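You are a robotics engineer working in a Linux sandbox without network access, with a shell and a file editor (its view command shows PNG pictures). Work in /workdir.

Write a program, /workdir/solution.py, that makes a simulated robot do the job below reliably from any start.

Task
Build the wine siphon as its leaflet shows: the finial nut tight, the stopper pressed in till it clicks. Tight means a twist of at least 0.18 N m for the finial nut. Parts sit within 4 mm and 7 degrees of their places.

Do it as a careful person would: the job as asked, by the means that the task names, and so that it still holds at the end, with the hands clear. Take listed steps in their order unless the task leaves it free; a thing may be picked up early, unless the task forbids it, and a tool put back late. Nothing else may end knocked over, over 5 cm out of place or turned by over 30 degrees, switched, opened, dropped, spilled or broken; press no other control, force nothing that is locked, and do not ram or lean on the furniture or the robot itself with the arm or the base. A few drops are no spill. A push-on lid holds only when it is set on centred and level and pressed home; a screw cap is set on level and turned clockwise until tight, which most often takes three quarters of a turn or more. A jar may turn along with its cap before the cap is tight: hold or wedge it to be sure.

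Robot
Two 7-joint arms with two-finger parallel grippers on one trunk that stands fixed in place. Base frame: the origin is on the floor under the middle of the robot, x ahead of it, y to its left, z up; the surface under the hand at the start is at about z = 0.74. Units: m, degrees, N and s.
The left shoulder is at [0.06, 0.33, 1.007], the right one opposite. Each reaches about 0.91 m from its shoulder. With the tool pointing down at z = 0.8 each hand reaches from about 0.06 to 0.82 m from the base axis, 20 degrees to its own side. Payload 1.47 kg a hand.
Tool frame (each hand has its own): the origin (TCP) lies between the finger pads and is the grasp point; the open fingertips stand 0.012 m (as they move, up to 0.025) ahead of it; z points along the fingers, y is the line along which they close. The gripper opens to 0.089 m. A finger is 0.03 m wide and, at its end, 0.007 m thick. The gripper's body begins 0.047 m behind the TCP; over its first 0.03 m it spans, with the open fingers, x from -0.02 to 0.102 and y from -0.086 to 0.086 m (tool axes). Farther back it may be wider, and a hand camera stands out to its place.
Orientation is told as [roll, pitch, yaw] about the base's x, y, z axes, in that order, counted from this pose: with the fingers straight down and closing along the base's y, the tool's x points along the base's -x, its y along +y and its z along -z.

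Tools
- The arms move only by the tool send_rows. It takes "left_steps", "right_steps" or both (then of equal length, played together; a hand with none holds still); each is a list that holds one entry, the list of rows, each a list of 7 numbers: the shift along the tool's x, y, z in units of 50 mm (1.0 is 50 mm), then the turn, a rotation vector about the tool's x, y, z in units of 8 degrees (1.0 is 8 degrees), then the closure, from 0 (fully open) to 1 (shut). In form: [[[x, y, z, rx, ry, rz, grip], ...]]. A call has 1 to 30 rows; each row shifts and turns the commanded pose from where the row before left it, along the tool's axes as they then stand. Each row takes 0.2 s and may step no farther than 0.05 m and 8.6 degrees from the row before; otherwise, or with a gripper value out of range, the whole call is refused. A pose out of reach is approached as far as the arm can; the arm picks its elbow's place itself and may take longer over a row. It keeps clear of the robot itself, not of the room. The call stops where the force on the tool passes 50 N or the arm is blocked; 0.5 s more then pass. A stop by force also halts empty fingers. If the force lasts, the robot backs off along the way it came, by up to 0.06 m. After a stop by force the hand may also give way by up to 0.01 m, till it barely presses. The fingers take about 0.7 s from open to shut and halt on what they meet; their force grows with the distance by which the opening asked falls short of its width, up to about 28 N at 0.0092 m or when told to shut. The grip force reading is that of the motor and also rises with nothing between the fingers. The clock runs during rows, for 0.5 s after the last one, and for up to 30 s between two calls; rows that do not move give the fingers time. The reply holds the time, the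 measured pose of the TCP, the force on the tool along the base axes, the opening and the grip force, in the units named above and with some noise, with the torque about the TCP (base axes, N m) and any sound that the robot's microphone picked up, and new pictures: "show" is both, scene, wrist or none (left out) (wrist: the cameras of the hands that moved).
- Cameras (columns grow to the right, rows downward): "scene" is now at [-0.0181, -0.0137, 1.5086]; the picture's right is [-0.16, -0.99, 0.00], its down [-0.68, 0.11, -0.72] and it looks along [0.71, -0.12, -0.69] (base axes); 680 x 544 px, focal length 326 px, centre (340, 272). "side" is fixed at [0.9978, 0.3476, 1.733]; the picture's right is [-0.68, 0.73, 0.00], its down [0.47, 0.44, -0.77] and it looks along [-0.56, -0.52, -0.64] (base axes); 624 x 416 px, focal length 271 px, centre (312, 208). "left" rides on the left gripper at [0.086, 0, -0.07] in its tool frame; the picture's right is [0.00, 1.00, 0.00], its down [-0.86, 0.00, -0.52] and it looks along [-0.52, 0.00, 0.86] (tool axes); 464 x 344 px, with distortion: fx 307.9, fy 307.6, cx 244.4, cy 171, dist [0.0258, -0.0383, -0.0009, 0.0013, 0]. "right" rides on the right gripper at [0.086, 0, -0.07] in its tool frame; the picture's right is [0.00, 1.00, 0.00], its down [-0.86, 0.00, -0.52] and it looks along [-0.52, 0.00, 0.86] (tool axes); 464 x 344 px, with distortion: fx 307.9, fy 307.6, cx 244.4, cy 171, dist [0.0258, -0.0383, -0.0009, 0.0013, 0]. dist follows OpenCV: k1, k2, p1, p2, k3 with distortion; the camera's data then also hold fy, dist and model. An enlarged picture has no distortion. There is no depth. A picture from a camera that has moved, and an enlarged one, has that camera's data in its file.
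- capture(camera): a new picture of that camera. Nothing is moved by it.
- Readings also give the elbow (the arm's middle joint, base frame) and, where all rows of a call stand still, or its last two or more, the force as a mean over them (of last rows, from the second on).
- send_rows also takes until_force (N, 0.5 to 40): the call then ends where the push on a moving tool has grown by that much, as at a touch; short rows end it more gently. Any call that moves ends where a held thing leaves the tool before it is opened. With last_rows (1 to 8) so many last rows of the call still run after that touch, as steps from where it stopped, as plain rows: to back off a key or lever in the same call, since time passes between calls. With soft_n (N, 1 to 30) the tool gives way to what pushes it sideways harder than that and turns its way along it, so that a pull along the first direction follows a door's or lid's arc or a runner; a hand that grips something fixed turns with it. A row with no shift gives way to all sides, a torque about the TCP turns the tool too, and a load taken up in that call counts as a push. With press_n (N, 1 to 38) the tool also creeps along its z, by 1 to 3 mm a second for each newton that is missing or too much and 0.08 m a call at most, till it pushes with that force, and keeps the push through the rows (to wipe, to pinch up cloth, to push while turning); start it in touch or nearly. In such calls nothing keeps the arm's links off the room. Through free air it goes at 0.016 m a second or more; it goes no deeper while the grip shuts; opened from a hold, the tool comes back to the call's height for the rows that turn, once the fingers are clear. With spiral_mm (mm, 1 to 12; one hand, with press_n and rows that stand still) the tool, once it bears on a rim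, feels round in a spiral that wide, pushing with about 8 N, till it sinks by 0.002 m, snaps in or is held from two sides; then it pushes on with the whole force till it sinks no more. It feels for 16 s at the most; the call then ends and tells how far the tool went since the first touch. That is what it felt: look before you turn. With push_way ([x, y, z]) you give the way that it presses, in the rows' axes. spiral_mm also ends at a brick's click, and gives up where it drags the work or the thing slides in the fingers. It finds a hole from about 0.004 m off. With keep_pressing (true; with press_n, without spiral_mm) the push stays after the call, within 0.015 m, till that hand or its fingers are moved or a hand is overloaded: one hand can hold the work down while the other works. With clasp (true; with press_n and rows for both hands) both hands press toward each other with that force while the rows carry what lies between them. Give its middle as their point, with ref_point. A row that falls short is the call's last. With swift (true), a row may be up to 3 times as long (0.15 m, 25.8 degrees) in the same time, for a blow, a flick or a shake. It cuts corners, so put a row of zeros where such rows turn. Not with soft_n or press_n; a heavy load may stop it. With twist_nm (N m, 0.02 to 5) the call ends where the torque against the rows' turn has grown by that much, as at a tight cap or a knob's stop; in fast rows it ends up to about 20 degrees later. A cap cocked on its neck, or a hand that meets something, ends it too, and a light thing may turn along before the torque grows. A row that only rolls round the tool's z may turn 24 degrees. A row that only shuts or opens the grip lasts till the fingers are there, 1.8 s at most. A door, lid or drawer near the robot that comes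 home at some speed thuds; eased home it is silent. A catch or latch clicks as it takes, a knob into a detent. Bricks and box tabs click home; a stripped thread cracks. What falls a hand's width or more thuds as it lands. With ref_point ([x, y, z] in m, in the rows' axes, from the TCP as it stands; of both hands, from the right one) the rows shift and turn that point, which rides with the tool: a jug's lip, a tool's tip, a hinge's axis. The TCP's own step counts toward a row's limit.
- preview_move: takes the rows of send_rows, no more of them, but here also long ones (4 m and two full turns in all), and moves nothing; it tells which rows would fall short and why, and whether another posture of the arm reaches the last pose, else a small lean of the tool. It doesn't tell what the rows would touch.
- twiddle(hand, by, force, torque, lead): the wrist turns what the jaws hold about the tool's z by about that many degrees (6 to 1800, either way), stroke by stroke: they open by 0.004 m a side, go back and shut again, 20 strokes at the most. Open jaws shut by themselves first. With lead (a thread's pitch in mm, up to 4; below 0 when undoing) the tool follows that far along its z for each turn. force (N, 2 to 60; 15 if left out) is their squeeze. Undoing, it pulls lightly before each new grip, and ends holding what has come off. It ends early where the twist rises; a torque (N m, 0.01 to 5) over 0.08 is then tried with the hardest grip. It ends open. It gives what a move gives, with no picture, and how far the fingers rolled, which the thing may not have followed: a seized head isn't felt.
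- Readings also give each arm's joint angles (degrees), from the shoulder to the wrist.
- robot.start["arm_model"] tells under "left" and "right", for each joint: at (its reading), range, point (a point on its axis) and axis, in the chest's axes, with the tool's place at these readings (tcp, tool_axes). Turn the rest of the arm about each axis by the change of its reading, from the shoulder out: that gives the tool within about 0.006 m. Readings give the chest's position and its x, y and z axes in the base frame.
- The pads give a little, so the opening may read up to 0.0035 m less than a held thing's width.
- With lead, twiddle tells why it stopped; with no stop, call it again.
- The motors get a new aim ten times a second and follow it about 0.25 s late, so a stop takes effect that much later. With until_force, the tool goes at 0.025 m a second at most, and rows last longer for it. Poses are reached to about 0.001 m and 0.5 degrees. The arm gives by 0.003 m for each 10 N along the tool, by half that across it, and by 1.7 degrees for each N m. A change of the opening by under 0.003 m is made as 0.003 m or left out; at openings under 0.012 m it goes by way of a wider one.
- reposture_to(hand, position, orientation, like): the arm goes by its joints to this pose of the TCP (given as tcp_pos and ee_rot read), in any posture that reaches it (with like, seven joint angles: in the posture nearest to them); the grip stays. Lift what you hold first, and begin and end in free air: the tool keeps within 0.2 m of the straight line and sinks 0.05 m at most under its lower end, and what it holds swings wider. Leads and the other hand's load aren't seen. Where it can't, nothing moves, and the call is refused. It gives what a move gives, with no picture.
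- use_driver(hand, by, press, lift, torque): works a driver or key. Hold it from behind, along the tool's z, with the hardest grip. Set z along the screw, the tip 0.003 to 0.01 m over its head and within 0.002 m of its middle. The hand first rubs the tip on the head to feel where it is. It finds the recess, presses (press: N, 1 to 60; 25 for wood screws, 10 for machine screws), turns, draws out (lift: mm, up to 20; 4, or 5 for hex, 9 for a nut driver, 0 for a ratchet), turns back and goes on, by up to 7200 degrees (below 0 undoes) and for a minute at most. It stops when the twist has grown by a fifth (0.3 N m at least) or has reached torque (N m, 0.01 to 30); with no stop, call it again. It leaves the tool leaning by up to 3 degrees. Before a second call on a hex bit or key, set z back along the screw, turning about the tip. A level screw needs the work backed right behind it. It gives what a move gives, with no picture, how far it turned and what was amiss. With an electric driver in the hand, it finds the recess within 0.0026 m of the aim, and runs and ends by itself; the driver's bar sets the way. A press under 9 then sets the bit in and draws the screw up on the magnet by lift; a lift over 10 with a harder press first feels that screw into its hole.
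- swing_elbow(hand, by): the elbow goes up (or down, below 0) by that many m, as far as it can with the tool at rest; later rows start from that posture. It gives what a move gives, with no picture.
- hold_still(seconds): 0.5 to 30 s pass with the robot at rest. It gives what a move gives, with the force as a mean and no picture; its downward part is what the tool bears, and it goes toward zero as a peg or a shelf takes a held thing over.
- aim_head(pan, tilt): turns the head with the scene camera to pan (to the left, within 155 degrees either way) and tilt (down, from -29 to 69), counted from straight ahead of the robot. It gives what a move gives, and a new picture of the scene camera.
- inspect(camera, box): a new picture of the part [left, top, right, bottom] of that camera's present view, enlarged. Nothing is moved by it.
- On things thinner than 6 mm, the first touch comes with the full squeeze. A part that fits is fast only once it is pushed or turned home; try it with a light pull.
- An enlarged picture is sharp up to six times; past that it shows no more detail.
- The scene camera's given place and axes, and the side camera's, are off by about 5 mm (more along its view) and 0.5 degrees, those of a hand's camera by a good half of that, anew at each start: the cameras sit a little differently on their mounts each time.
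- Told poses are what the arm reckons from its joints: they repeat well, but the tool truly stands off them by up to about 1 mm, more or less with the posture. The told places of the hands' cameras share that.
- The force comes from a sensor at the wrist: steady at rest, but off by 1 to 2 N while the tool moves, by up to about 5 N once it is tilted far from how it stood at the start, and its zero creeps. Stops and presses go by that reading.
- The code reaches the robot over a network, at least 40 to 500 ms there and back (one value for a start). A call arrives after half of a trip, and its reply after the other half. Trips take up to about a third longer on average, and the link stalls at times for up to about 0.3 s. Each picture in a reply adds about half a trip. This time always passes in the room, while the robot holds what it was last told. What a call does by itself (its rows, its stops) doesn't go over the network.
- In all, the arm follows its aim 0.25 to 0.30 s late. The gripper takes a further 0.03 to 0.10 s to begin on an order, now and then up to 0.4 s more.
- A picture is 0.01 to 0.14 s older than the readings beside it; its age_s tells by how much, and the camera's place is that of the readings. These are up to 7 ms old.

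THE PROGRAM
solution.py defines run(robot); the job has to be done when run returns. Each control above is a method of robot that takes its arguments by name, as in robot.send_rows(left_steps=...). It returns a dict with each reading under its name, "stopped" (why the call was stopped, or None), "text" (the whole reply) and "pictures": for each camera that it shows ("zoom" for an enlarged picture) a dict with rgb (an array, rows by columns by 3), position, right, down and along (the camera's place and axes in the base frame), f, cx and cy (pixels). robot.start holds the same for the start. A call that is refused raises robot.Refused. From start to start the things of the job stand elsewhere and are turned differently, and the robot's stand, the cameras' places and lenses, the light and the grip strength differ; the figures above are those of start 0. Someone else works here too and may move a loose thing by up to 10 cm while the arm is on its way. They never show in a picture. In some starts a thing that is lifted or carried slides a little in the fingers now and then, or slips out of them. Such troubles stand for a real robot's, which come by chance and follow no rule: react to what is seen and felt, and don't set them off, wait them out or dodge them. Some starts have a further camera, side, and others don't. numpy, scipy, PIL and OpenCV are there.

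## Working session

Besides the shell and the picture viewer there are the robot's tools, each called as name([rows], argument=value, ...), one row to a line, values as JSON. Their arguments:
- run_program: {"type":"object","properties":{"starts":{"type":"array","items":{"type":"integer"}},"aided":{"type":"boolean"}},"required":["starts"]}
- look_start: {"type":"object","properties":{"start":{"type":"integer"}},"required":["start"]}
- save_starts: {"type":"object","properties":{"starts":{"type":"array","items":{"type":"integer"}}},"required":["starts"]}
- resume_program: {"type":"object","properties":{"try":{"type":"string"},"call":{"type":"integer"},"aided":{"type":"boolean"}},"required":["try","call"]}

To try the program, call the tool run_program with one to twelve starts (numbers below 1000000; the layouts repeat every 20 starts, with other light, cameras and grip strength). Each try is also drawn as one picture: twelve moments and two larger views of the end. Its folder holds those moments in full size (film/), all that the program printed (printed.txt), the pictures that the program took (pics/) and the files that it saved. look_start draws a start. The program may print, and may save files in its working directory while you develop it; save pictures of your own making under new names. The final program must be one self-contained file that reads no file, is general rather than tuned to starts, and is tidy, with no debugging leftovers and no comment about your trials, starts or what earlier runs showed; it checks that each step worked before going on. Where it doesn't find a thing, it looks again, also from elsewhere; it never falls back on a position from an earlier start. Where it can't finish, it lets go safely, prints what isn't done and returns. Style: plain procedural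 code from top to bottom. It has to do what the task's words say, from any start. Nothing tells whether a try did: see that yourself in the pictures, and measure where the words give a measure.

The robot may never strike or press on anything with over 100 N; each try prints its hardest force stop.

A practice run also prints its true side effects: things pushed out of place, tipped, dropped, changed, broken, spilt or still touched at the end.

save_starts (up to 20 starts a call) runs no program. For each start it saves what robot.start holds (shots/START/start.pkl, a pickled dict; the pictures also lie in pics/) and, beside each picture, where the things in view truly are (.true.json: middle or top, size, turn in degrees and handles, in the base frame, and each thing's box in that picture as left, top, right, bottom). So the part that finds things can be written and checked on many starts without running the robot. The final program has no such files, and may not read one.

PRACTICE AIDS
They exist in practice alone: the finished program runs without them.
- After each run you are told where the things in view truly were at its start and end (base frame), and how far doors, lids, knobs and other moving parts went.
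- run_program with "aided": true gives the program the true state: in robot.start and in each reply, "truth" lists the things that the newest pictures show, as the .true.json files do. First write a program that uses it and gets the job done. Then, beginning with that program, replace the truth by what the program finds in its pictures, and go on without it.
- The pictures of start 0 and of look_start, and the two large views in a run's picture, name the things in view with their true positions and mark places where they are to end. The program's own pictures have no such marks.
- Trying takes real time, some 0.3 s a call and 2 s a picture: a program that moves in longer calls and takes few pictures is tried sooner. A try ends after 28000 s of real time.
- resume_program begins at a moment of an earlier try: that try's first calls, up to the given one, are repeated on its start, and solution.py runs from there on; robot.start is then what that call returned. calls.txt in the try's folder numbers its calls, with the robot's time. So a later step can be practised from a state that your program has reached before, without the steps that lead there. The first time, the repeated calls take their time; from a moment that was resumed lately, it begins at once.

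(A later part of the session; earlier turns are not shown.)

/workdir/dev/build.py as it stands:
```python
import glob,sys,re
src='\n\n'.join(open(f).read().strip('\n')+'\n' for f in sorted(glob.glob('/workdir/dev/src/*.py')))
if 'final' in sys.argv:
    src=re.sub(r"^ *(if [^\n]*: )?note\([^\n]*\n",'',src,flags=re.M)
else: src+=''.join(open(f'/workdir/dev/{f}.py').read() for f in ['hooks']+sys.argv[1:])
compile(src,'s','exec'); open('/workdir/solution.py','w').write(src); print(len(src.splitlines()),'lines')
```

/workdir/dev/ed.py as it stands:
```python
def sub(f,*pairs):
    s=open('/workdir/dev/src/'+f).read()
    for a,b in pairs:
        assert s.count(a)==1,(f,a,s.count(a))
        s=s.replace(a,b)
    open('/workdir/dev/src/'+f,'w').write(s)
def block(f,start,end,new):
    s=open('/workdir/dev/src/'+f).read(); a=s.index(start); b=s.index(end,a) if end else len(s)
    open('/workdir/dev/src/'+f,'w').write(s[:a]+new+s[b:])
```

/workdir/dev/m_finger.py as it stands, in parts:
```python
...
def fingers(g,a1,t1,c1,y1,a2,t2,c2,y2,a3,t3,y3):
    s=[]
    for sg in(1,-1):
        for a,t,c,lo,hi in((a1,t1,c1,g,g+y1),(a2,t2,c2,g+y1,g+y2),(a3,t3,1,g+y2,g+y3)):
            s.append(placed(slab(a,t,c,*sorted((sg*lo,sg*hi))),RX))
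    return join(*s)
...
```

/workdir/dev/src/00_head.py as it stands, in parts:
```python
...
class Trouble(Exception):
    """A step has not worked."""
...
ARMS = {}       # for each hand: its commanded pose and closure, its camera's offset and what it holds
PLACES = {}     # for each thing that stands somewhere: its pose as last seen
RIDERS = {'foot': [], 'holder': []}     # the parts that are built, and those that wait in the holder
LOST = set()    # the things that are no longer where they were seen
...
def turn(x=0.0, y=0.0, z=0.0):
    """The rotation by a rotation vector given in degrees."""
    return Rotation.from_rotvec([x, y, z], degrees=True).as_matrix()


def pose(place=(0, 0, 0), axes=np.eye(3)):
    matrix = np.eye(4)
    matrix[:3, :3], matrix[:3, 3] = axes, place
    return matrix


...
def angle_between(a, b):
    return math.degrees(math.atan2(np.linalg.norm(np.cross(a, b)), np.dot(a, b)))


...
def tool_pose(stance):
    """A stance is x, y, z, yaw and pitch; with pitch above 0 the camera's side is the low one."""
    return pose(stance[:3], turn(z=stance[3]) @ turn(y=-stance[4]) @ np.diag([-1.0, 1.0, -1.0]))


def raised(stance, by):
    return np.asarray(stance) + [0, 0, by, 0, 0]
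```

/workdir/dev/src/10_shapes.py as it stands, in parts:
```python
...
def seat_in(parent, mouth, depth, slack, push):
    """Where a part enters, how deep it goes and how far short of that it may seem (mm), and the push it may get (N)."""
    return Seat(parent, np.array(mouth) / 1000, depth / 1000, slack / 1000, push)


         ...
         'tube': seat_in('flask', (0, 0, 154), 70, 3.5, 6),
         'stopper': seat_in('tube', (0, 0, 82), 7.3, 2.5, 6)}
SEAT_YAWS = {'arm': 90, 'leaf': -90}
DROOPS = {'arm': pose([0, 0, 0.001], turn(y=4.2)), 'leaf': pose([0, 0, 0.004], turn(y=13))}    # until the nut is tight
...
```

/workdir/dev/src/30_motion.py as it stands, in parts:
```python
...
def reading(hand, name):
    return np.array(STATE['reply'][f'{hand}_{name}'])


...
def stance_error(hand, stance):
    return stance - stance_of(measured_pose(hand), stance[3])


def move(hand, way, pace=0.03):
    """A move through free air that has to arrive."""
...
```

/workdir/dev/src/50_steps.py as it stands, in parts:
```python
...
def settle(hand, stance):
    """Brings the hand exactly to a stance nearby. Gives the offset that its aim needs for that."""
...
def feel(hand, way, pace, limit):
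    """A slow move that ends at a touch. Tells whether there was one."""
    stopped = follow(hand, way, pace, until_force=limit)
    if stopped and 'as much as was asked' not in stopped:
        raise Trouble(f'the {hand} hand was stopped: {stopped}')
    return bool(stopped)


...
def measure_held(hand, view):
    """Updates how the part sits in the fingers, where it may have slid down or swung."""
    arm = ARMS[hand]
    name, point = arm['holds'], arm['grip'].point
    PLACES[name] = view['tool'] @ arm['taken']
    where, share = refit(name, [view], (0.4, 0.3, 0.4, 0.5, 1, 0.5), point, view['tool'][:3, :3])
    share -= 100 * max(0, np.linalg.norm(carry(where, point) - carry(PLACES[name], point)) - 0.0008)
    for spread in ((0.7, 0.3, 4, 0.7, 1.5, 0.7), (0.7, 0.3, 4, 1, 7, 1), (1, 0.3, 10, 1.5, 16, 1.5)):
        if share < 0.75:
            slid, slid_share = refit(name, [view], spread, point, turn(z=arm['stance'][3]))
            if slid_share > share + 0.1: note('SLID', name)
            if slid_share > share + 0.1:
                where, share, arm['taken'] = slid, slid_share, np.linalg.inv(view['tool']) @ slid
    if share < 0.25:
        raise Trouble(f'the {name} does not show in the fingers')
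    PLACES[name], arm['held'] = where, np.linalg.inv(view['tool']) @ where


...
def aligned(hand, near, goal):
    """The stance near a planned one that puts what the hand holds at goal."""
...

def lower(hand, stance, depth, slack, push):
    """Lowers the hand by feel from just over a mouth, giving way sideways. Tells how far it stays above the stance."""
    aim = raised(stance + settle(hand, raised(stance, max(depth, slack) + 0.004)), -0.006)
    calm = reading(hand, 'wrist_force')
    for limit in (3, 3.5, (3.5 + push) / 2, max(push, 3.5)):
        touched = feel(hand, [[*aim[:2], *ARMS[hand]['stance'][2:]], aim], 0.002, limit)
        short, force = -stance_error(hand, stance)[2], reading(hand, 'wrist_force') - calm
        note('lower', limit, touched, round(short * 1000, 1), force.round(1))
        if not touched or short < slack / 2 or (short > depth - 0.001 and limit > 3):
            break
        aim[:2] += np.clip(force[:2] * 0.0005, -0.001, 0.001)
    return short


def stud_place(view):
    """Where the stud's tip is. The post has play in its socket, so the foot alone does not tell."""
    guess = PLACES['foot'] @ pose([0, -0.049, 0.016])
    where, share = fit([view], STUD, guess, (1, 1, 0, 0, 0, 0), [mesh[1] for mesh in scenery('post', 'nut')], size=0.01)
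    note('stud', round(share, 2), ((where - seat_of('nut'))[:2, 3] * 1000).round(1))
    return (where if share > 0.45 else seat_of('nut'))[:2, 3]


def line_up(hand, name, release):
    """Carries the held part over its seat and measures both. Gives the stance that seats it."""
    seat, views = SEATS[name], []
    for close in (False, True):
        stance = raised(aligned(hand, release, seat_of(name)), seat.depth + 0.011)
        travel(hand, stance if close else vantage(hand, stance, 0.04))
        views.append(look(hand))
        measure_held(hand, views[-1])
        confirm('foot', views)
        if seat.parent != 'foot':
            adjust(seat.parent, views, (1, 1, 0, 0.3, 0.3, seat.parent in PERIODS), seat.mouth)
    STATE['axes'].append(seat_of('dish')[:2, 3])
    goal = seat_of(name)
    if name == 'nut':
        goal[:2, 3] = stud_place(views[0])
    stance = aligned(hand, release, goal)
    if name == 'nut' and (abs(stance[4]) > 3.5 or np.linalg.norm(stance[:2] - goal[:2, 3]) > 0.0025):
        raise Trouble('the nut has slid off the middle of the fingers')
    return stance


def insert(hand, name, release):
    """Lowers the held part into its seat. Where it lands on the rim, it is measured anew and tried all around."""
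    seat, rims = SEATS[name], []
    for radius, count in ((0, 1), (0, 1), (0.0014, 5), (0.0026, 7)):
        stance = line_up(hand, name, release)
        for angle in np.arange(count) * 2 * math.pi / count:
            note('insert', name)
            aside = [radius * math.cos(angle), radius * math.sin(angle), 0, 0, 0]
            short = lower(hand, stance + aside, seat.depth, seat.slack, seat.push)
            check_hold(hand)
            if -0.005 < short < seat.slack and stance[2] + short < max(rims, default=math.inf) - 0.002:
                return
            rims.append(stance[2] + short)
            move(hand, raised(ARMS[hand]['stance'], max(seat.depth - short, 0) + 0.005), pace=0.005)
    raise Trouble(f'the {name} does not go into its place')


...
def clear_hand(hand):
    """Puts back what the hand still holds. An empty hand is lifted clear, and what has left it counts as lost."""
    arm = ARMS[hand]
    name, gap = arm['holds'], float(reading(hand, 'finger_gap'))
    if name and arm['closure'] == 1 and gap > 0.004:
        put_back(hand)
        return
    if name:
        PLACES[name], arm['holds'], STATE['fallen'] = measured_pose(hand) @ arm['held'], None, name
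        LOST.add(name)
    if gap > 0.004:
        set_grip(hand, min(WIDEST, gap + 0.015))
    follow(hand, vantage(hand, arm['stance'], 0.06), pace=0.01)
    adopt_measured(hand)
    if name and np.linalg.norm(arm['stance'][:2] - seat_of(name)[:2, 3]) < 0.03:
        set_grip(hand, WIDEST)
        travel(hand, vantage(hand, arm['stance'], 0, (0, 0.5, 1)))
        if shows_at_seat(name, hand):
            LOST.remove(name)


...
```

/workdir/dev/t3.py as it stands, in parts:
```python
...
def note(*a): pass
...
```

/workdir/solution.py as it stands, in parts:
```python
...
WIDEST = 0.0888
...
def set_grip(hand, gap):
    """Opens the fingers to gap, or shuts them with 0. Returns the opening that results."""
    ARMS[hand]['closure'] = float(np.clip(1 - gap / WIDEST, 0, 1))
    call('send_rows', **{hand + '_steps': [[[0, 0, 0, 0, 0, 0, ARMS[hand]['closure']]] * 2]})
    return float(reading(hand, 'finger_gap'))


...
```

```bash
cd /workdir/dev; cat src/20_vision.py; sed -n 1,140p src/25_find.py
```

```text
# ---------------------------------------------------------------- measuring in pictures

def softened(rgb):
    return cv2.GaussianBlur(np.sqrt(rgb.astype(np.float32) + 8) * 16, (0, 0), 0.9)


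def edge_field(image):
    """For each pixel the doubled direction across an edge, at length 1 on a clear one."""
    gx, gy = (cv2.Sobel(image, cv2.CV_32F, *order, scale=1 / 8) for order in ((1, 0), (0, 1)))
    field = np.dstack([(gx * gx - gy * gy).sum(axis=2), 2 * (gx * gy).sum(axis=2)])
    return field / (cv2.dilate(np.linalg.norm(field, axis=2), np.ones((5, 5))) + 12)[..., None]


def view_of(picture, hand, tool, gap):
    camera = pose(picture['position'], np.column_stack([picture['right'], picture['down'], picture['along']]))
    image = softened(picture['rgb'])
    return dict(camera=camera @ ARMS[hand]['mount'], f=picture['f'], image=image, field=edge_field(image),
                centre=np.array([picture['cx'], picture['cy']]) - 0.5, rgb=picture['rgb'], hand=hand, tool=tool,
                fingers=carry(tool, finger_mesh(gap)[1]))


def project(view, points):
    inside = (np.asarray(points) - view['camera'][:3, 3]) @ view['camera'][:3, :3]
    return inside[..., :2] / np.maximum(inside[..., 2:], 1e-3) * view['f'] + view['centre']


def in_frame(view, pixels):
    return np.all((pixels > 4) & (pixels < np.array(view['rgb'].shape[1::-1]) - 5), axis=-1)


def read_off(image, pixels):
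    return cv2.remap(image, pixels.astype(np.float32), None, cv2.INTER_LINEAR)


def hidden(points, faces, eye):
    a, b, c = (faces[:, k] - eye for k in range(3))
    normals = np.cross(b - a, c - a)
    depths = (normals * a).sum(axis=1)
    front = depths < -1e-14
    a, b, c, rays = a[front], b[front], c[front], points - eye
    inside = (rays @ np.cross(a, b).T <= 0) & (rays @ np.cross(b, c).T <= 0) & (rays @ np.cross(c, a).T <= 0)
    return (inside & (depths[front] > rays @ normals[front].T * 0.995)).any(axis=1)


def outline_points(mesh, eye, spacing, others, creases=True):
    """Points on the edges of a mesh that show from eye, and the edges' directions, with the mesh on their right."""
    edges, faces = mesh
    towards = eye - (edges[:, 0] + edges[:, 1]) / 2
    first, second = ((towards * edges[:, k]).sum(axis=1) > 0 for k in (2, 3))
    sharp = creases & ((edges[:, 2] * edges[:, 3]).sum(axis=1) < 0.8)
    edges = np.where(first[:, None, None], edges[:, :2], edges[:, 1::-1])[(first != second) | (sharp & first & second)]
    lengths = np.linalg.norm(edges[:, 1] - edges[:, 0], axis=1)
    ends = np.cumsum(lengths)
    spacing = max(spacing, ends[-1] / 600)
    wanted = np.arange(spacing / 2, ends[-1], spacing)
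    which = np.searchsorted(ends, wanted)
    directions = (edges[which, 1] - edges[which, 0]) / lengths[which, None]
    points = edges[which, 1] - directions * (ends[which] - wanted)[:, None]
    shown = ~hidden(points, np.concatenate([faces, *others]), eye)
    return points[shown], directions[shown]


def expected_edges(view, mesh, frame, others, creases):
    """Where a mesh's edges fall in a view, their normals, and how they shift as the frame moves or grows."""
    eye = view['camera'][:3, 3]
    spacing = 3 * np.linalg.norm(frame[:3, 3] - eye) / view['f']
    points, directions = outline_points(mesh, eye, spacing, [*others, view['fingers']], creases)
    kept = in_frame(view, project(view, points))
    points, directions = points[kept], directions[kept]
    pixels = project(view, points)
    normals = (project(view, points + 1e-4 * directions) - pixels) @ [[0, 1], [-1, 0]]
    normals /= np.linalg.norm(normals, axis=1, keepdims=True) + 1e-12
    motions = [axis / 1000 for axis in frame[:3, :3].T]
    motions += [np.cross(axis, points - frame[:3, 3]) * math.radians(1) for axis in frame[:3, :3].T]
    motions += [(points - frame[:3, 3]) / 100]
    shifts = np.stack([(project(view, points + 0.01 * m) - pixels) * 100 for m in motions])
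    return pixels, normals, shifts


def doubled(normals):
    return np.stack([normals[:, 0] ** 2 - normals[:, 1] ** 2, 2 * normals[:, 0] * normals[:, 1]], axis=1)


def best_offset(sights, spread):
    """A coarse search within the spread for the offset that lays most edges on edges."""
    parents = np.zeros((1, 6))
    for blur, scale, count in ((2.5, 1, 1200), (1.3, 0.22, 800), (1.0, 0.07, 300)):
        trials = parents[RANDOM.integers(len(parents), size=count)] + RANDOM.normal(size=(count, 6)) * scale
        trials[:len(parents)] = parents
        score, used = 0, 0
        for view, (pixels, normals, shifts) in sights:
            some = slice(None, None, 1 + len(pixels) // 120)
            moved = pixels[some] + np.tensordot(trials * spread, shifts[:6, some], 1)
            field = cv2.GaussianBlur(view['field'], (0, 0), blur) * (0.6 + 0.6 * blur)
            score = score + (read_off(field, moved) * doubled(normals[some])).sum(axis=(1, 2))
            used += len(pixels[some])
        score = score / used - 0.004 * (trials ** 2 * (spread > 0)).sum(axis=1)
        parents = trials[np.argsort(-score)[:12]]
    return parents[0] * spread


def edge_misses(view, pixels, normals, reach):
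    """How far along each normal the nearest clear edge lies, how strong it is, and how much it brightens."""
    steps = np.arange(-reach - 2, reach + 2.1, 0.5)
    line = pixels[:, None] + steps[:, None] * normals[:, None]
    aside = (normals @ [[0, 1], [-1, 0]])[:, None]
    profile = sum(read_off(view['image'], line + k * aside) for k in (-1.5, 0, 1.5)) / 3
    slope = np.linalg.norm(profile[:, 4:] - profile[:, :-4], axis=2) / 2
    before, here, after = slope[:, :-2], slope[:, 1:-1], slope[:, 2:]
    merit = np.sqrt(here) * np.exp(-(steps[3:-3] / reach) ** 2) * ((here >= before) & (here > after))
    at = np.arange(len(pixels)), merit.argmax(axis=1)
    between = 0.25 * (before[at] - after[at]) / np.minimum(before[at] - 2 * here[at] + after[at], -1e-6)
    behind, ahead = (profile[at[0], at[1] + k].sum(axis=1) for k in (0, 6))
    return (steps[3:-3][at[1]] + np.clip(between, -0.5, 0.5), here[at] * (merit[at] > 0),
            (ahead - behind) / (ahead + behind + 1))


def fit(views, mesh, guess, spread, others=(), frame=None, creases=True, size=0.015):
    """The pose near guess at which the mesh's edges lie on those in the views, and the share that do.

    spread is how far it may be off: three shifts (mm) and three turns (degrees) in the frame's axes.
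    The mesh's size may be off by the share size, and bright areas may bleed into dark ones.
    """
    spread = np.array([*spread, size * 100], float)
    frame = pose(guess[:3, 3]) if frame is None else frame
    offset, where, share = np.zeros(7), guess, 0.0
    for reach in (None, 3.5, 2.5, 2):
        middle = pose(carry(frame, offset[:3] / 1000), frame[:3, :3])
        there = placed(mesh, where)
        there[0][:, :2] += (there[0][:, :2] - middle[:3, 3]) * offset[6] / 100
        there[1][:] += (there[1] - middle[:3, 3]) * offset[6] / 100
        sights = [(view, expected_edges(view, there, middle, others, creases)) for view in views]
        sights = [sight for sight in sights if len(sight[1][0]) >= 12]
        if not sights:
            return guess, 0.0
        if reach is None:
            offset[:6] = best_offset(sights, spread[:6])
        else:
            rows, misses, weights, clear = [], [], [], []
            for view, (pixels, normals, shifts) in sights:
                off, strength, rise = edge_misses(view, pixels, normals, reach)
                rows.append(np.column_stack([(shifts * normals).sum(axis=2).T * spread, 0.5 * rise]))
                misses.append(off + 0.7 * rise)
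                weights.append(strength ** 2 / (strength ** 2 + 16) * min(1, 60 / len(off)))
                agrees = read_off(view['field'], (pixels + off[:, None] * normals)[None])[0] * doubled(normals)
                clear.append(np.clip(agrees.sum(axis=1) * 2, 0, 1))
            rows, misses, weights = np.vstack(rows), np.concatenate(misses), np.concatenate(weights)
            step, pull = np.zeros(8), np.r_[offset / np.maximum(spread, 1e-9), 0]
            for _ in range(6):
                trust = 2 * weights / (1 + ((misses - rows @ step) / (0.3 * reach)) ** 2)
                step = np.linalg.solve(rows.T * trust @ rows + np.eye(8), rows.T @ (trust * misses) - pull)
            share = float(np.mean(np.concatenate(clear) * np.exp(-((misses - rows @ step) / 1.6) ** 2)))
            offset = offset + step[:7] * spread
        where = frame @ pose(offset[:3] / 1000, turn(*offset[3:6])) @ np.linalg.inv(frame) @ guess
    return where, share


def shift_camera(hand, views, by):
    ARMS[hand]['mount'] = ARMS[hand]['mount'] @ by
    for view in views:
        view['camera'] = view['camera'] @ by


def calibrate(hand, views):
    """Corrects the told place of a hand's camera by where its open fingers show in the views."""
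    seen = [dict(view, camera=np.linalg.inv(view['tool']) @ view['camera'], fingers=np.zeros((0, 3, 3)))
            for view in views]
    camera = seen[0]['camera']
    fits = [fit(seen, finger_mesh(WIDEST, False), pose(camera[:3, 2] * depth), (2.5, 2.5, 4, 0.15, 0.15, 0.15),
                frame=camera, creases=False, size=0) for depth in (-0.006, 0, 0.006)]
    found, share = max(fits, key=lambda result: result[1])
    if share > 0.45:
        shift_camera(hand, views, np.linalg.inv(camera) @ np.linalg.inv(found) @ camera)
    note('mount', hand, round(share, 2), (ARMS[hand]['mount'][:3, 3] * 1000).round(1))


# ---------------------------------------------------------------- finding things on the table

CELL = 0.002
GRID = (432, 720)
CORNER = np.array([0.1, -0.8])
CELLS = np.stack(np.meshgrid(*map(np.arange, GRID), indexing='ij'), axis=2) * CELL + CORNER
SHADE = np.array([0.042, -0.056])   # how the wood's tint changes in a shadow


def disc(radius):
    return cv2.getStructuringElement(cv2.MORPH_ELLIPSE, (2 * radius + 1, 2 * radius + 1))


def grown(mask, radius):
    return cv2.dilate(mask.astype(np.uint8), disc(radius)) > 0


def painted(shape, triangles):
    mask = np.zeros(shape, np.uint8)
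    for triangle in np.clip(triangles, -3000, 3000).round().astype(np.int32):
        cv2.fillConvexPoly(mask, triangle, 1)
    return mask


def footprint(mesh):
    """The cells under a mesh, its holes included."""
    mask = painted(GRID, ((mesh[1][..., :2] - CORNER) / CELL)[..., ::-1])
    outlines, _ = cv2.findContours(mask, cv2.RETR_EXTERNAL, cv2.CHAIN_APPROX_SIMPLE)
    return cv2.drawContours(mask, outlines, -1, 1, -1) > 0


def from_above(view, level, left_out=()):
    """The view laid flat on a level over the table, and the cells that it shows past what is left out."""
    eye, height = view['camera'][:3, 3], TABLE + level
    lens = np.array([[view['f'], 0, view['centre'][0]], [0, view['f'], view['centre'][1]], [0, 0, 1]])
    warp = lens @ view['camera'][:3, :3].T @ np.column_stack([[0, CELL, 0], [CELL, 0, 0], [*CORNER, height] - eye])
    covered = painted(view['rgb'].shape[:2], project(view, np.concatenate([view['fingers'], *left_out])))
    clear = cv2.erode(255 - 255 * covered, disc(5), borderValue=0)
    smooth = cv2.GaussianBlur(view['image'], (0, 0), max(0.3, 0.4 * CELL * view['f'] / (eye[2] - height) - 0.5))
    image, shown = (cv2.warpPerspective(layer, warp, GRID[::-1], flags=cv2.INTER_LINEAR | cv2.WARP_INVERSE_MAP)
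                    for layer in (smooth, clear))
    near = np.hypot(*(CELLS - eye[:2]).T).T < 1.7 * (eye[2] - height)
    return np.maximum(image, 1), (shown > 250) & near


def edge_map(views, level):
    total, count = np.zeros((*GRID, 2), np.float32), np.full(GRID, 0.5, np.float32)
    for view in views:
        image, shown = from_above(view, level)
        total += edge_field(image) * shown[..., None]
        count += shown
    return cv2.GaussianBlur(total / count[..., None], (0, 0), 0.7)


def tint(image):
    return np.log(image[..., ::2] / image[..., 1:2])


def wood_tint(views):
    """The tint of the table's top, as it shows around the foot."""
    plate = footprint(placed(SHAPES['foot'], PLACES['foot']))
    around = grown(plate, 25) & ~grown(plate, 10)
    flat = [from_above(view, 0) for view in views]
    return np.median(np.concatenate([tint(image[shown & around]) for image, shown in flat]), axis=0)


def bare_wood(views):
    """The cells where some view shows the table's top: smooth, wide and of its tint, in light or in shade."""
    bare = np.zeros(GRID, bool)
    for view in views:
        image, shown = from_above(view, 0)
        slope = sum((cv2.Sobel(image, cv2.CV_32F, *order, scale=1 / 8) ** 2).sum(axis=2) for order in ((1, 0), (0, 1)))
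        calm, tints, wood = shown & (slope < 90) & STATE['top'], tint(cv2.blur(image, (3, 3))), STATE['wood']
        for _ in range(3):
            alike = calm & (np.linalg.norm(tints - wood, axis=2) < 0.05)
            wood = np.median(tints[alike], axis=0) if alike.any() else wood
        shade = np.clip((tints - wood) @ SHADE / (SHADE @ SHADE), 0, 1)[..., None]
        alike = calm & (np.linalg.norm(tints - wood - shade * SHADE, axis=2) < 0.05)
        alike = cv2.morphologyEx(alike.astype(np.uint8), cv2.MORPH_OPEN, disc(1))
        _, labels, stats, _ = cv2.connectedComponentsWithStats(alike, connectivity=4)
        bare |= (labels > 0) & (stats[labels, cv2.CC_STAT_AREA] > 500)
    return bare


def table_top(views):
    """The cells of the table's top: from the things on it as far to the front and the left as bare wood goes on."""
    things = sum(map(footprint, scenery())) > 0
    rows, columns = np.nonzero(things)
    bare, across = bare_wood(views) | grown(things, 6), slice(columns.min(), columns.max())
    straight = edge_map(views, 0)[:, across, 0].mean(axis=1) < -0.3
    front = np.flatnonzero(np.r_[True, (straight | (bare[:, across].mean(axis=1) < 0.6))[1:rows.min() + 2]])[-1]
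    left = columns.max() + np.argmax(np.r_[bare[front:rows.max(), columns.max():].mean(axis=0) < 0.4, True])
    top = np.zeros(GRID, bool)
    top[front:, :left] = True
    return top


def proposals(views, mesh, period, region, bare=None):
    """Likely poses of a mesh that stands on the table: its outline shows, with bare wood around it."""
    points, directions = outline_points(mesh, np.array([0.001, 0.002, 5]), CELL / 2, [])
    flat = abs(directions[:, 2]) < 0.5
    level = np.median(points[flat, 2])
    kept = flat & (abs(points[:, 2] - level) < 0.0055)
    layers = [(edge_map(views, level).view(np.complex64)[..., 0], points[kept] @ [1, 1j, 0],
               (directions[kept] @ [1, 1j, 0]) ** 2 / kept.sum(), 2)]
    if bare is not None:
        under = footprint(placed(mesh, pose([0.5, 0, 0])))
        around = grown(under, 12) & ~grown(under, 6)
        weights = 0.2 * around / around.sum() - 0.2 * under / under.sum()
        layers.append((bare.astype(np.float32), CELLS[weights != 0] @ [1, 1j] - 0.5, weights[weights != 0], 0))
    spectra = [fft.fft2(layer[0]) for layer in layers]
    best, best_yaw = np.full(GRID, -1, np.float32), np.zeros(GRID)
    for yaw in np.arange(0, math.radians(period or 1), 0.006 / abs(points[:, :2]).max()):
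        product = 0
        for spectrum, (_, places, weights, spin) in zip(spectra, layers):
            template = np.zeros(GRID, np.complex64)
            at = np.round(places * np.exp(1j * yaw) / -CELL)
            np.add.at(template, (at.real.astype(int), at.imag.astype(int)), weights * np.exp(1j * spin * yaw))
            product = product + spectrum * fft.fft2(template)
        score = fft.ifft2(product).real
        best_yaw[score > best] = math.degrees(yaw)
        best = np.maximum(best, score)
    best[~region] = -1
    found = []
    for _ in range(3):
        cell = np.unravel_index(best.argmax(), GRID)
        found.append((pose([*CELLS[cell], TABLE], turn(z=best_yaw[cell])), best[cell]))
        cv2.circle(best, (int(cell[1]), int(cell[0])), 10, -1, -1)
    return found


def best_views(views, mesh, count=4):
    """The views that show most of the mesh from nearest."""
    points = mesh[0][:, 0]
    merits = []
    for view in views:
        eye = view['camera'][:3, 3]
        shown = (in_frame(view, project(view, points)) & ~hidden(points, view['fingers'], eye)).mean()
        merits.append((shown > 0.4) * shown ** 2 / np.linalg.norm(points.mean(axis=0) - eye))
    return [views[k] for k in np.argsort(merits)[::-1][:count] if merits[k] > 0]
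```

```bash
cd /workdir/dev; ls -la /tmp/held.pkl; python3 t_held2.py | head -10
```

```text
-rw-r--r-- 1 agent agent 914254 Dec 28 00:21 /tmp/held.pkl
now                  xy rms 0.75 xy95 1.79 z95 1.20 tilt95 0.99 slid 54 bad 17
       t68/011nut:2(0,-2,9) t73/015nut:2(1,0,6) t78/068sto:0(1,3,1) 127/019nut:2(1,0,7) 128/019nut:1(2,-4,-14) 131/045lea:0(1,0,-12) 131/046lea:0(1,1,-12) 200/033pos:2(20,41,-8) 201/015nut:2(1,-1,6) 213/015nut:2(1,-2,8) 217/015nut:2(1,0,7) 218/062nut:2(0,-1,7) 201/037pos:0(4,-0,0) 223/015nut:2(1,-2,10) 305/011nut:2(1,-2,6) 306/066sto:2(1,-6,4) 309/011nut:2(1,-1,7)
pen0                 xy rms 0.75 xy95 1.83 z95 1.13 tilt95 0.98 slid 35 bad 16
       t61/015nut:2(1,-1,8) t73/015nut:2(1,0,6) t78/068sto:0(1,3,1) 123/020nut:2(2,-0,8) 127/019nut:2(1,0,7) 128/019nut:1(2,-4,-14) 131/045lea:0(1,0,-12) 131/046lea:0(1,1,-12) 200/033pos:2(20,41,-8) 215/011nut:3(1,0,9) 217/015nut:2(1,0,7) 218/062nut:2(0,-1,7) 201/037pos:0(4,-0,0) 218/063fla:0(1,5,0) 306/066sto:2(1,-6,4) 309/011nut:2(1,-1,7)
swing.004            xy rms 0.75 xy95 1.79 z95 1.19 tilt95 0.98 slid 49 bad 14
       t68/011nut:3(1,-1,8) t73/015nut:2(1,0,6) t78/068sto:0(1,3,1) 128/019nut:1(2,-4,-14) 131/045lea:0(1,0,-12) 131/046lea:0(1,1,-12) 200/033pos:2(20,41,-8) 213/015nut:2(1,-2,8) 217/015nut:2(1,0,7) 218/062nut:2(0,-1,7) 201/037pos:0(4,-0,0) 223/015nut:2(1,-2,10) 306/066sto:2(1,-6,4) 309/011nut:2(1,-1,7)
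g.08 sw.004 sl.004   xy rms 0.75 xy95 1.79 z95 1.19 tilt95 0.98 slid 56 bad 14
       t68/011nut:3(1,-1,8) t73/015nut:2(1,0,6) t78/068sto:0(1,3,1) 127/019nut:2(1,0,7) 128/019nut:1(2,-4,-14) 131/045lea:0(1,0,-12) 131/046lea:0(1,1,-12) 200/033pos:2(20,41,-8) 201/015nut:3(1,-0,6) 217/015nut:2(1,0,7) 218/062nut:2(0,-1,7) 201/037pos:0(4,-0,0) 306/066sto:2(1,-6,4) 309/011nut:2(1,-1,7)
g.06 sw.004 sl.008   xy rms 0.74 xy95 1.79 z95 1.20 tilt95 0.98 slid 63 bad 15
       t68/011nut:2(0,-2,9) t73/015nut:2(1,0,6) t78/068sto:0(1,3,1) 127/019nut:2(1,0,7) 128/019nut:1(2,-4,-14) 131/045lea:0(1,0,-12) 131/046lea:0(1,1,-12) 200/033pos:2(20,41,-8) 201/015nut:2(1,-1,6) 217/015nut:2(1,0,7) 218/062nut:2(0,-1,7) 201/037pos:0(4,-0,0) 305/011nut:2(1,-2,6) 306/066sto:2(1,-6,4) 309/011nut:2(1,-1,7)
```

```bash
cd /workdir/dev; cp -r src keep/src_026; python3 - <<'E'
from ed import *
block('50_steps.py','def lower(hand','def stud_place','''def lower(hand, stance, depth, slack, push):
    """Lowers the hand by feel from just over a mouth, giving way sideways. Tells how far it stays above the stance."""
    arm, offset = ARMS[hand], settle(hand, raised(stance, max(depth, slack) + 0.004))
    calm = reading(hand, 'wrist_force')
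    for limit in (3, 3.5, (3.5 + push) / 2, max(push, 3.5)):
        aim = raised(stance + offset, -0.006)
        if not feel(hand, [[*aim[:2], *arm['stance'][2:]], aim], 0.002, limit):
            note('lower', limit, False)
            return -math.inf
        short, force = -stance_error(hand, stance)[2], reading(hand, 'wrist_force') - calm
        note('lower', limit, True, round(short * 1000, 1), force.round(1))
        if short < slack / 2 or (short > depth - 0.001 and limit > 3):
            break
        offset[:2] += np.clip(force[:2] * 0.0005, -0.001, 0.001)
        if arm['holds'] == 'arm' and slack < short < depth / 2:     # Its hub binds on the post if its ring hangs low.
            stance = aligned(hand, stance, tool_pose(stance) @ arm['held'] @ pose(axes=turn(y=-2.5)))
            note('rock')
            move(hand, raised(stance + offset, short), pace=0.002)
    return short


''')
sub('50_steps.py',
("""        goal[:2, 3] = stud_place(views[0])
    stance = aligned(hand, release, goal)
""","""        goal[:2, 3] = stud_place(views[0])
    if name == 'arm':       # Its ring may sag in the fingers.
        goal = goal @ pose(axes=turn(y=-1.5))
    stance = aligned(hand, release, goal)
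"""),
("""            if -0.005 < short < seat.slack and stance[2] + short < max(rims, default=math.inf) - 0.002:
                return
""","""            if short < -0.005:
                LOST.update(RIDERS['foot'][-1:] if name in DROOPS else ())
                raise Trouble(f'nothing bears the {name}')
            if short < seat.slack and stance[2] + short < max(rims, default=math.inf) - 0.002:
                return
"""),
("""            if slid_share > share + 0.1: note('SLID', name)
""","""            slid_share -= 0.004 * angle_between(slid[:3, 2], PLACES[name][:3, 2])
            if slid_share > share + 0.1: note('SLID', name)
"""))
sub('10_shapes.py',("seat_in('tube', (0, 0, 82), 7.3, 2.5, 6)","seat_in('tube', (0, 0, 82), 7.3, 4, 6)"))
E
sed -n 140,405p src/25_find.py
```

```text
    return [views[k] for k in np.argsort(merits)[::-1][:count] if merits[k] > 0]


def colour_miss(views, name, mesh):
    """How far the colour inside the mesh's outline lies outside of what the part shows."""
    if name not in TINTS:
        return 0
    misses = []
    for view in views:
        inside, fingers = (painted(view['rgb'].shape[:2], project(view, faces)) for faces in (mesh[1], view['fingers']))
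        if (inside > fingers).any():
            shade = np.median(tint(view['image'][inside > fingers]), axis=0) - STATE['wood']
            misses.append(np.linalg.norm(shade - TINTS[name][:2]) - TINTS[name][2])
    return max(0, min(misses, default=0))


def scenery(*without):
    return [placed(SHAPES[name], where) for name, where in PLACES.items() if name not in without]


def with_riders(name):
    """The shape of a thing together with the parts that it carries."""
    return joined(SHAPES[name], *(placed(SHAPES[part], np.linalg.inv(PLACES[name]) @ PLACES[part])
                                  for part in RIDERS.get(name, ())))


def record(name, where):
    for part in RIDERS.get(name, ()):
        PLACES[part] = where @ np.linalg.inv(PLACES[name]) @ PLACES[part]
    PLACES[name] = where


def unlist(name):
    for riders in RIDERS.values():
        riders[:] = [part for part in riders if part != name]


def find(name, views, bare, region=True, least=0.3):
    """Searches the views for a thing on the table, in each way that it can rest, and records its place."""
    others = scenery(name, *RIDERS.get(name, ()))
    region = np.broadcast_to(region, GRID) & ~grown(sum(map(footprint, others), np.zeros(GRID)), 2)
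    results = []
    for rest in [pose(), *[resting(name, turn(y=90))] * (name == 'nut')]:
        shape = placed(with_riders(name), rest)
        period = PERIODS.get(name, 0) if abs(rest[2, 2]) > 0.9 else 360
        for guess, score in proposals(views, shape, period, region, bare):
            for flip in range(0, max(period, 1), 180):
                start = guess @ pose(axes=turn(z=flip))
                near = best_views(views, placed(shape, start))
                spread = (3, 3, 0, 0, 0, (period > 0) * 0.3 / abs(shape[1][..., :2]).max())
                where, share = fit(near, shape, start, spread, [mesh[1] for mesh in others])
                share -= 2 * colour_miss(near, name, placed(shape, where))
                results.append((share + score, share, where @ rest))
    _, share, where = max(results, key=lambda result: result[0])
    note('find', name, [np.round(r[:2], 2).tolist() for r in sorted(results, key=lambda r: -r[0])[:3]], where[:3, 3].round(4))
    if share > least:
        record(name, where)
        unlist(name)
    return share > least


def calibrate_depth(hand, views):
    """Slides a hand's camera along its axis until the things that it shows stand on the table."""
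    views, slides = [view for view in views if view['hand'] == hand], []
    for name in ('foot', 'holder', 'cork', 'arm', 'leaf', 'dish'):
        others = [mesh[1] for mesh in scenery(name)]
        for view in best_views(views, placed(SHAPES[name], PLACES[name])):
            where, share = fit([view], SHAPES[name], PLACES[name], (4, 4, 5, 0.3, 0.3, 1), others, size=0)
            slides += [(TABLE - where[2, 3]) / view['camera'][2, 2]] * (share > 0.5) * (2 if name == 'foot' else 1)
    shift_camera(hand, views, pose([0, 0, np.median([0, *slides])]))
    note('depth', hand, (np.sort(slides) * 1000).round(1))


# ---------------------------------------------------------------- finding a part that has fallen

VOXEL = 0.004
TILE = 64       # the width in voxels of the patch that is searched at a time
TILES = list(itertools.product((0.4, 0.62, 0.8), np.arange(-0.66, 0.7, 0.22)))


def middle_of(name):
    return (SHAPES[name][1].min(axis=(0, 1)) + SHAPES[name][1].max(axis=(0, 1))) / 2


def centre_of(name, where):
    return carry(where, middle_of(name))


def resting(name, axes):
    """The pose of a part that is turned so, with its middle over the origin and its lowest point at height 0."""
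    return pose([*(axes @ -middle_of(name))[:2], -(SHAPES[name][1] @ axes[2]).min()], axes)


def attitudes(name):
    """Ways in which a part may lie, so close together that its outline changes little from one to the next."""
    step = min(15, math.degrees(0.022 / np.ptp(SHAPES[name][1], axis=(0, 1)).max()))
    if name in DROOPS:
        slants = [turn(), *(turn(z=way) @ turn(y=14) @ turn(z=-way) for way in range(0, 360, 60))]
        return [turn(z=yaw) @ slant for yaw in np.arange(0, 360, step) for slant in slants]
    tilts = [*RESTS[name], *np.arange(step, min(max(RESTS[name]) + 31, 170), step)]
    return [turn(z=yaw) @ turn(y=tilt) for tilt in tilts
            for yaw in np.arange(0, 360, step / max(math.sin(math.radians(tilt)), 0.01))]


def tilt_of(where):
    return angle_between(where[:3, 2], [0, 0, 1])


def novel(view, name):
    """The view without the edges of known things, and with the way towards more of a part's colour on each edge."""
    signal = np.log(view['image']) @ np.float32(COLOURS[name])
    contrast = np.dstack([cv2.Sobel(signal, cv2.CV_32F, *order, scale=1 / 8) for order in ((1, 0), (0, 1))])
    contrast /= (cv2.dilate(np.linalg.norm(contrast, axis=2), np.ones((5, 5))) + 0.08)[..., None]
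    unknown = 1 - grown(painted(signal.shape, project(view, view['fingers'])), 2).astype(np.uint8)
    for mesh in scenery(name):
        for pixel in project(view, outline_points(mesh, view['camera'][:3, 3], 0.002, [])[0]).clip(-9, 9999):
            cv2.circle(unknown, pixel.round().astype(int).tolist(), 2, 0, -1)
    return dict(view, field=view['field'] * unknown[..., None], contrast=contrast * unknown[..., None])


def silhouette(view, mesh, spacing, others=()):
    """Points on the silhouette of a mesh, and weights that read off the contrast and the edge field there."""
    points, directions = outline_points(mesh, view['camera'][:3, 3], spacing, others, creases=False)
    inward = (project(view, points + 1e-4 * directions) - project(view, points)) @ [1j, -1]
    weights = np.column_stack([inward, 0.5 * inward ** 2 / (abs(inward) + 1e-9)]).conj() / (abs(inward).sum() + 1e-9)
    return points, weights.astype(np.complex64)


def evidence(view, blur):
    return cv2.GaussianBlur(np.dstack([view['contrast'], view['field']]), (0, 0), blur) * max(blur, 1)


def fallen_proposals(name, views, place):
    """Likely poses of a part around a place, on the table or on what stands there, with their scores."""
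    reach = math.ceil(np.linalg.norm(SHAPES[name][1] - middle_of(name), axis=2).max() / VOXEL) + 1
    steps = (np.arange(TILE + 2 * reach) - TILE // 2 - reach) * VOXEL
    ground = np.stack(np.meshgrid(steps, steps, indexing='ij'), axis=2) + place
    spots = ground[reach:-reach, reach:-reach]
    support = cv2.dilate(known_heights(name), disc(reach))[cells_under(spots.reshape(-1, 2))].reshape(TILE, TILE)
    levels = np.arange(0, support.max() + 0.005, 2 * VOXEL)
    prior = -0.03 * (levels > 0)[:, None, None] - (levels[:, None, None] > support + 0.005)
    volumes = []
    for view in views:
        fields = evidence(view, 2.5) / len(views)
        volume = np.stack([read_off(fields, project(view, np.dstack([ground, np.full(ground.shape[:2], height)])))
                           for height in TABLE + VOXEL * np.arange(2 * len(levels) + 2 * reach)])
        volume = np.moveaxis(volume.view(np.complex64), 3, 0).copy()
        volumes.append(sliding_window_view(volume, (2, 2 * len(levels), TILE, TILE))[0, ..., ::2, :, :])
    found = []
    for axes in attitudes(name):
        where, score = pose([*place, TABLE]) @ resting(name, axes), prior
        mesh = placed(SHAPES[name], where)
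        for view, volume in zip(views, volumes):
            points, weights = silhouette(view, mesh, reach * VOXEL / 6)
            x, y, z = (np.round((points - [*place, TABLE]) / VOXEL).astype(int) + [reach, reach, 0]).T
            score = score + np.tensordot(weights, volume[z, x, y], 2).real
        level, *cell = np.unravel_index(score.argmax(), score.shape)
        found.append((score.max(), pose([*(spots[tuple(cell)] - place), levels[level]]) @ where))
    return found


def fit_fallen(name, views, where, spreads):
    """Measures a part near a pose. Gives how well it shows there, and its pose."""
    near, others = best_views(views, placed(SHAPES[name], where)), [mesh[1] for mesh in scenery(name)]
    for spread in spreads:
        where, merit = fit(near, SHAPES[name], where, spread, others, pose(centre_of(name, where)), size=0.007)
    for view in near:
        points, weights = silhouette(view, placed(SHAPES[name], where), 0.002, others)
        if len(points):
            fields = read_off(evidence(view, 0.5), project(view, points)[None]).view(np.complex64)
            merit += (fields * weights).real.sum() / len(near)
    return merit, where


def find_fallen(name, views, places, guesses, least):
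    """Searches the views for a part at the guessed poses and, however it lies, near the places. Records its pose."""
    views, heights, proposed = [novel(view, name) for view in views], cv2.erode(known_heights(name), disc(1)), []
    for place in places:
        near = best_views(views, placed(SHAPES[name], pose([*place, TABLE])), 3)
        proposed += fallen_proposals(name, near, place) if near else []
    proposed = [where for _, where in sorted(proposed, key=lambda proposal: -proposal[0])
                if STATE['top'][cells_under(centre_of(name, where)[None])]]
    stable = [where for where in proposed if round(tilt_of(where)) in RESTS[name]]
    results = [(merit + 0.25, where) for guess in guesses
               for merit, where in [fit_fallen(name, views, guess, [(1.5, 1.5, 0.5, 1, 1, 3)])]]
    for starts, bonus, spreads in ((stable[:8], 0.15, [(3, 3, 1.5, 0.3, 0.3, 6), (1, 1, 1, 0.3, 0.3, 2)]),
                                   (proposed[:16], 0, [(3, 3, 4, 6, 6, 6), (1, 1, 2, 3, 3, 3)])):
        for merit, where in (fit_fallen(name, views, start, spreads) for start in starts):
            under, _ = outline_points(placed(SHAPES[name], where), where[:3, 3] - [0.001, 0.002, 5], 0.002, [])
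            buried = np.clip(TABLE + heights[cells_under(under)] - under[:, 2] - 0.002, 0, 0.008).mean()
            over = carry(where, SHAPES[name][1])[..., 2].min() - TABLE
            results.append((merit + bonus - 300 * buried, pose([0, 0, -over * (over < 0.002)]) @ where))
    merit, where = max(results, key=lambda result: result[0], default=(0, None))
    note('fallen', name, [(round(float(r[0]), 2), centre_of(name, r[1]).round(3).tolist(), round(tilt_of(r[1]))) for r in sorted(results, key=lambda r: -r[0])[:2]], [round(float(r[0]), 2) for r in results[:len(guesses)]])
    if merit > least:
        PLACES[name] = where
        unlist(name)
    return merit > least


# ---------------------------------------------------------------- what stands in the way

def chart(views):
    """Adds views to the map of the table: where it is free, and how high the things are that are no parts.

    Deep things are taken to rise like standing leaflets.
    """
    known = np.concatenate([mesh[1] for mesh in scenery()])
    layers = [bare_wood(views), sum(map(footprint, scenery())) > 0]
    layers += [np.any([from_above(view, 0, left_out)[1] for view in views], axis=0) for left_out in ((), [known])]
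    bare, under, shown, past = STATE['seen'] = STATE.get('seen', False) | np.array(layers)
    foreign = (~grown(bare, 1) & (past | ~shown) & ~grown(under, 4) & STATE['top']).astype(np.uint8)
    foreign = cv2.morphologyEx(foreign, cv2.MORPH_OPEN, disc(4))
    foreign = cv2.morphologyEx(foreign, cv2.MORPH_CLOSE, np.ones((1, 41)))
    wide = cv2.morphologyEx(foreign, cv2.MORPH_OPEN, np.ones((1, 91)))
    foreign |= np.maximum.accumulate(wide, axis=0)
    depth = np.zeros(GRID, np.float32)
    for row in range(1, GRID[0]):
        depth[row] = (depth[row - 1] + CELL) * foreign[row]
    STATE['foreign'] = np.clip(2.7 * depth, 0.055, 0.28) * foreign
    STATE['free'] = grown(bare | under, 5) & (foreign == 0) & STATE['top']


def known_heights(*without):
    heights = np.zeros(GRID, np.float32)
    faces = np.concatenate([mesh[1] for mesh in scenery(*without)])
    faces = faces[np.cross(faces[:, 1] - faces[:, 0], faces[:, 2] - faces[:, 0])[:, 2] > 0]
    for face in faces[np.argsort(faces[..., 2].max(axis=1))]:
        corners = ((face[:, :2] - CORNER) / CELL)[:, ::-1].round().astype(np.int32)
        cv2.fillConvexPoly(heights, corners, face[:, 2].max() - TABLE)
    return heights


def height_map(*without):
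    """How high things stand over the table: with a narrow, a middling and a wide margin around them."""
    heights = np.maximum(known_heights(*without), STATE['foreign'])
    return [cv2.dilate(heights, disc(radius)) for radius in (1, 4, 10)]


def cells_under(points):
    return tuple(np.clip(((points[:, :2] - CORNER) / CELL).round().astype(int), 0, np.array(GRID) - 1).T)


def clearance(heights, points):
    return float((points[:, 2] - TABLE - heights[cells_under(points)]).min())


def box_points(spacing, *limits):
    """Points on the faces of a box, and of its mirror image across the gap. Given in mm, kept in m."""
    axes = [np.linspace(low, high, math.ceil((high - low) / spacing) + 1) for low, high in limits]
    points = np.stack(np.meshgrid(*axes), axis=3).reshape(-1, 3)
    points = points[((points == points.min(axis=0)) | (points == points.max(axis=0))).any(axis=1)]
    return np.vstack([points, points * [1, -1, 1]]) / 1000


def hand_points(gap):
    """The fingers and the rest of the hand, as points in the tool's frame."""
    tip, inside = finger_reach(gap) * 1000, gap * 500
    fingers = [box_points(5, (-15.5, 15.5), (inside, inside + 7), (tip - 40, tip)),
               box_points(5, (-8, 8), (inside + 7, inside + 14), (-40, tip - 10))]
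    body = [box_points(9, (-13, 13), (inside, inside + 42), (-65, tip - 48)),
            box_points(12, (-24, 34), (0, 54), (-110, -47)), box_points(12, (34, 110), (0, 20), (-100, -56)),
            box_points(14, (-58, 40), (0, 45), (-160, -84)), box_points(18, (-50, 50), (0, 50), (-290, -160))]
    return np.vstack(fingers), np.vstack(body)
```

```bash
cd /workdir/dev; python3 - <<'E'
from ed import *
sub('50_steps.py',
("""    name, gap = arm['holds'], float(reading(hand, 'finger_gap'))
    if name and arm['closure'] == 1""","""    name, gap = arm['holds'], set_grip(hand, WIDEST * (1 - arm['closure']))
    if name and arm['closure'] == 1"""))
E
python3 lint.py; python3 build.py final; awk 'length>120' ../solution.py | head; python3 build.py
```

```text
unused top []
1813 lines
1892 lines
```

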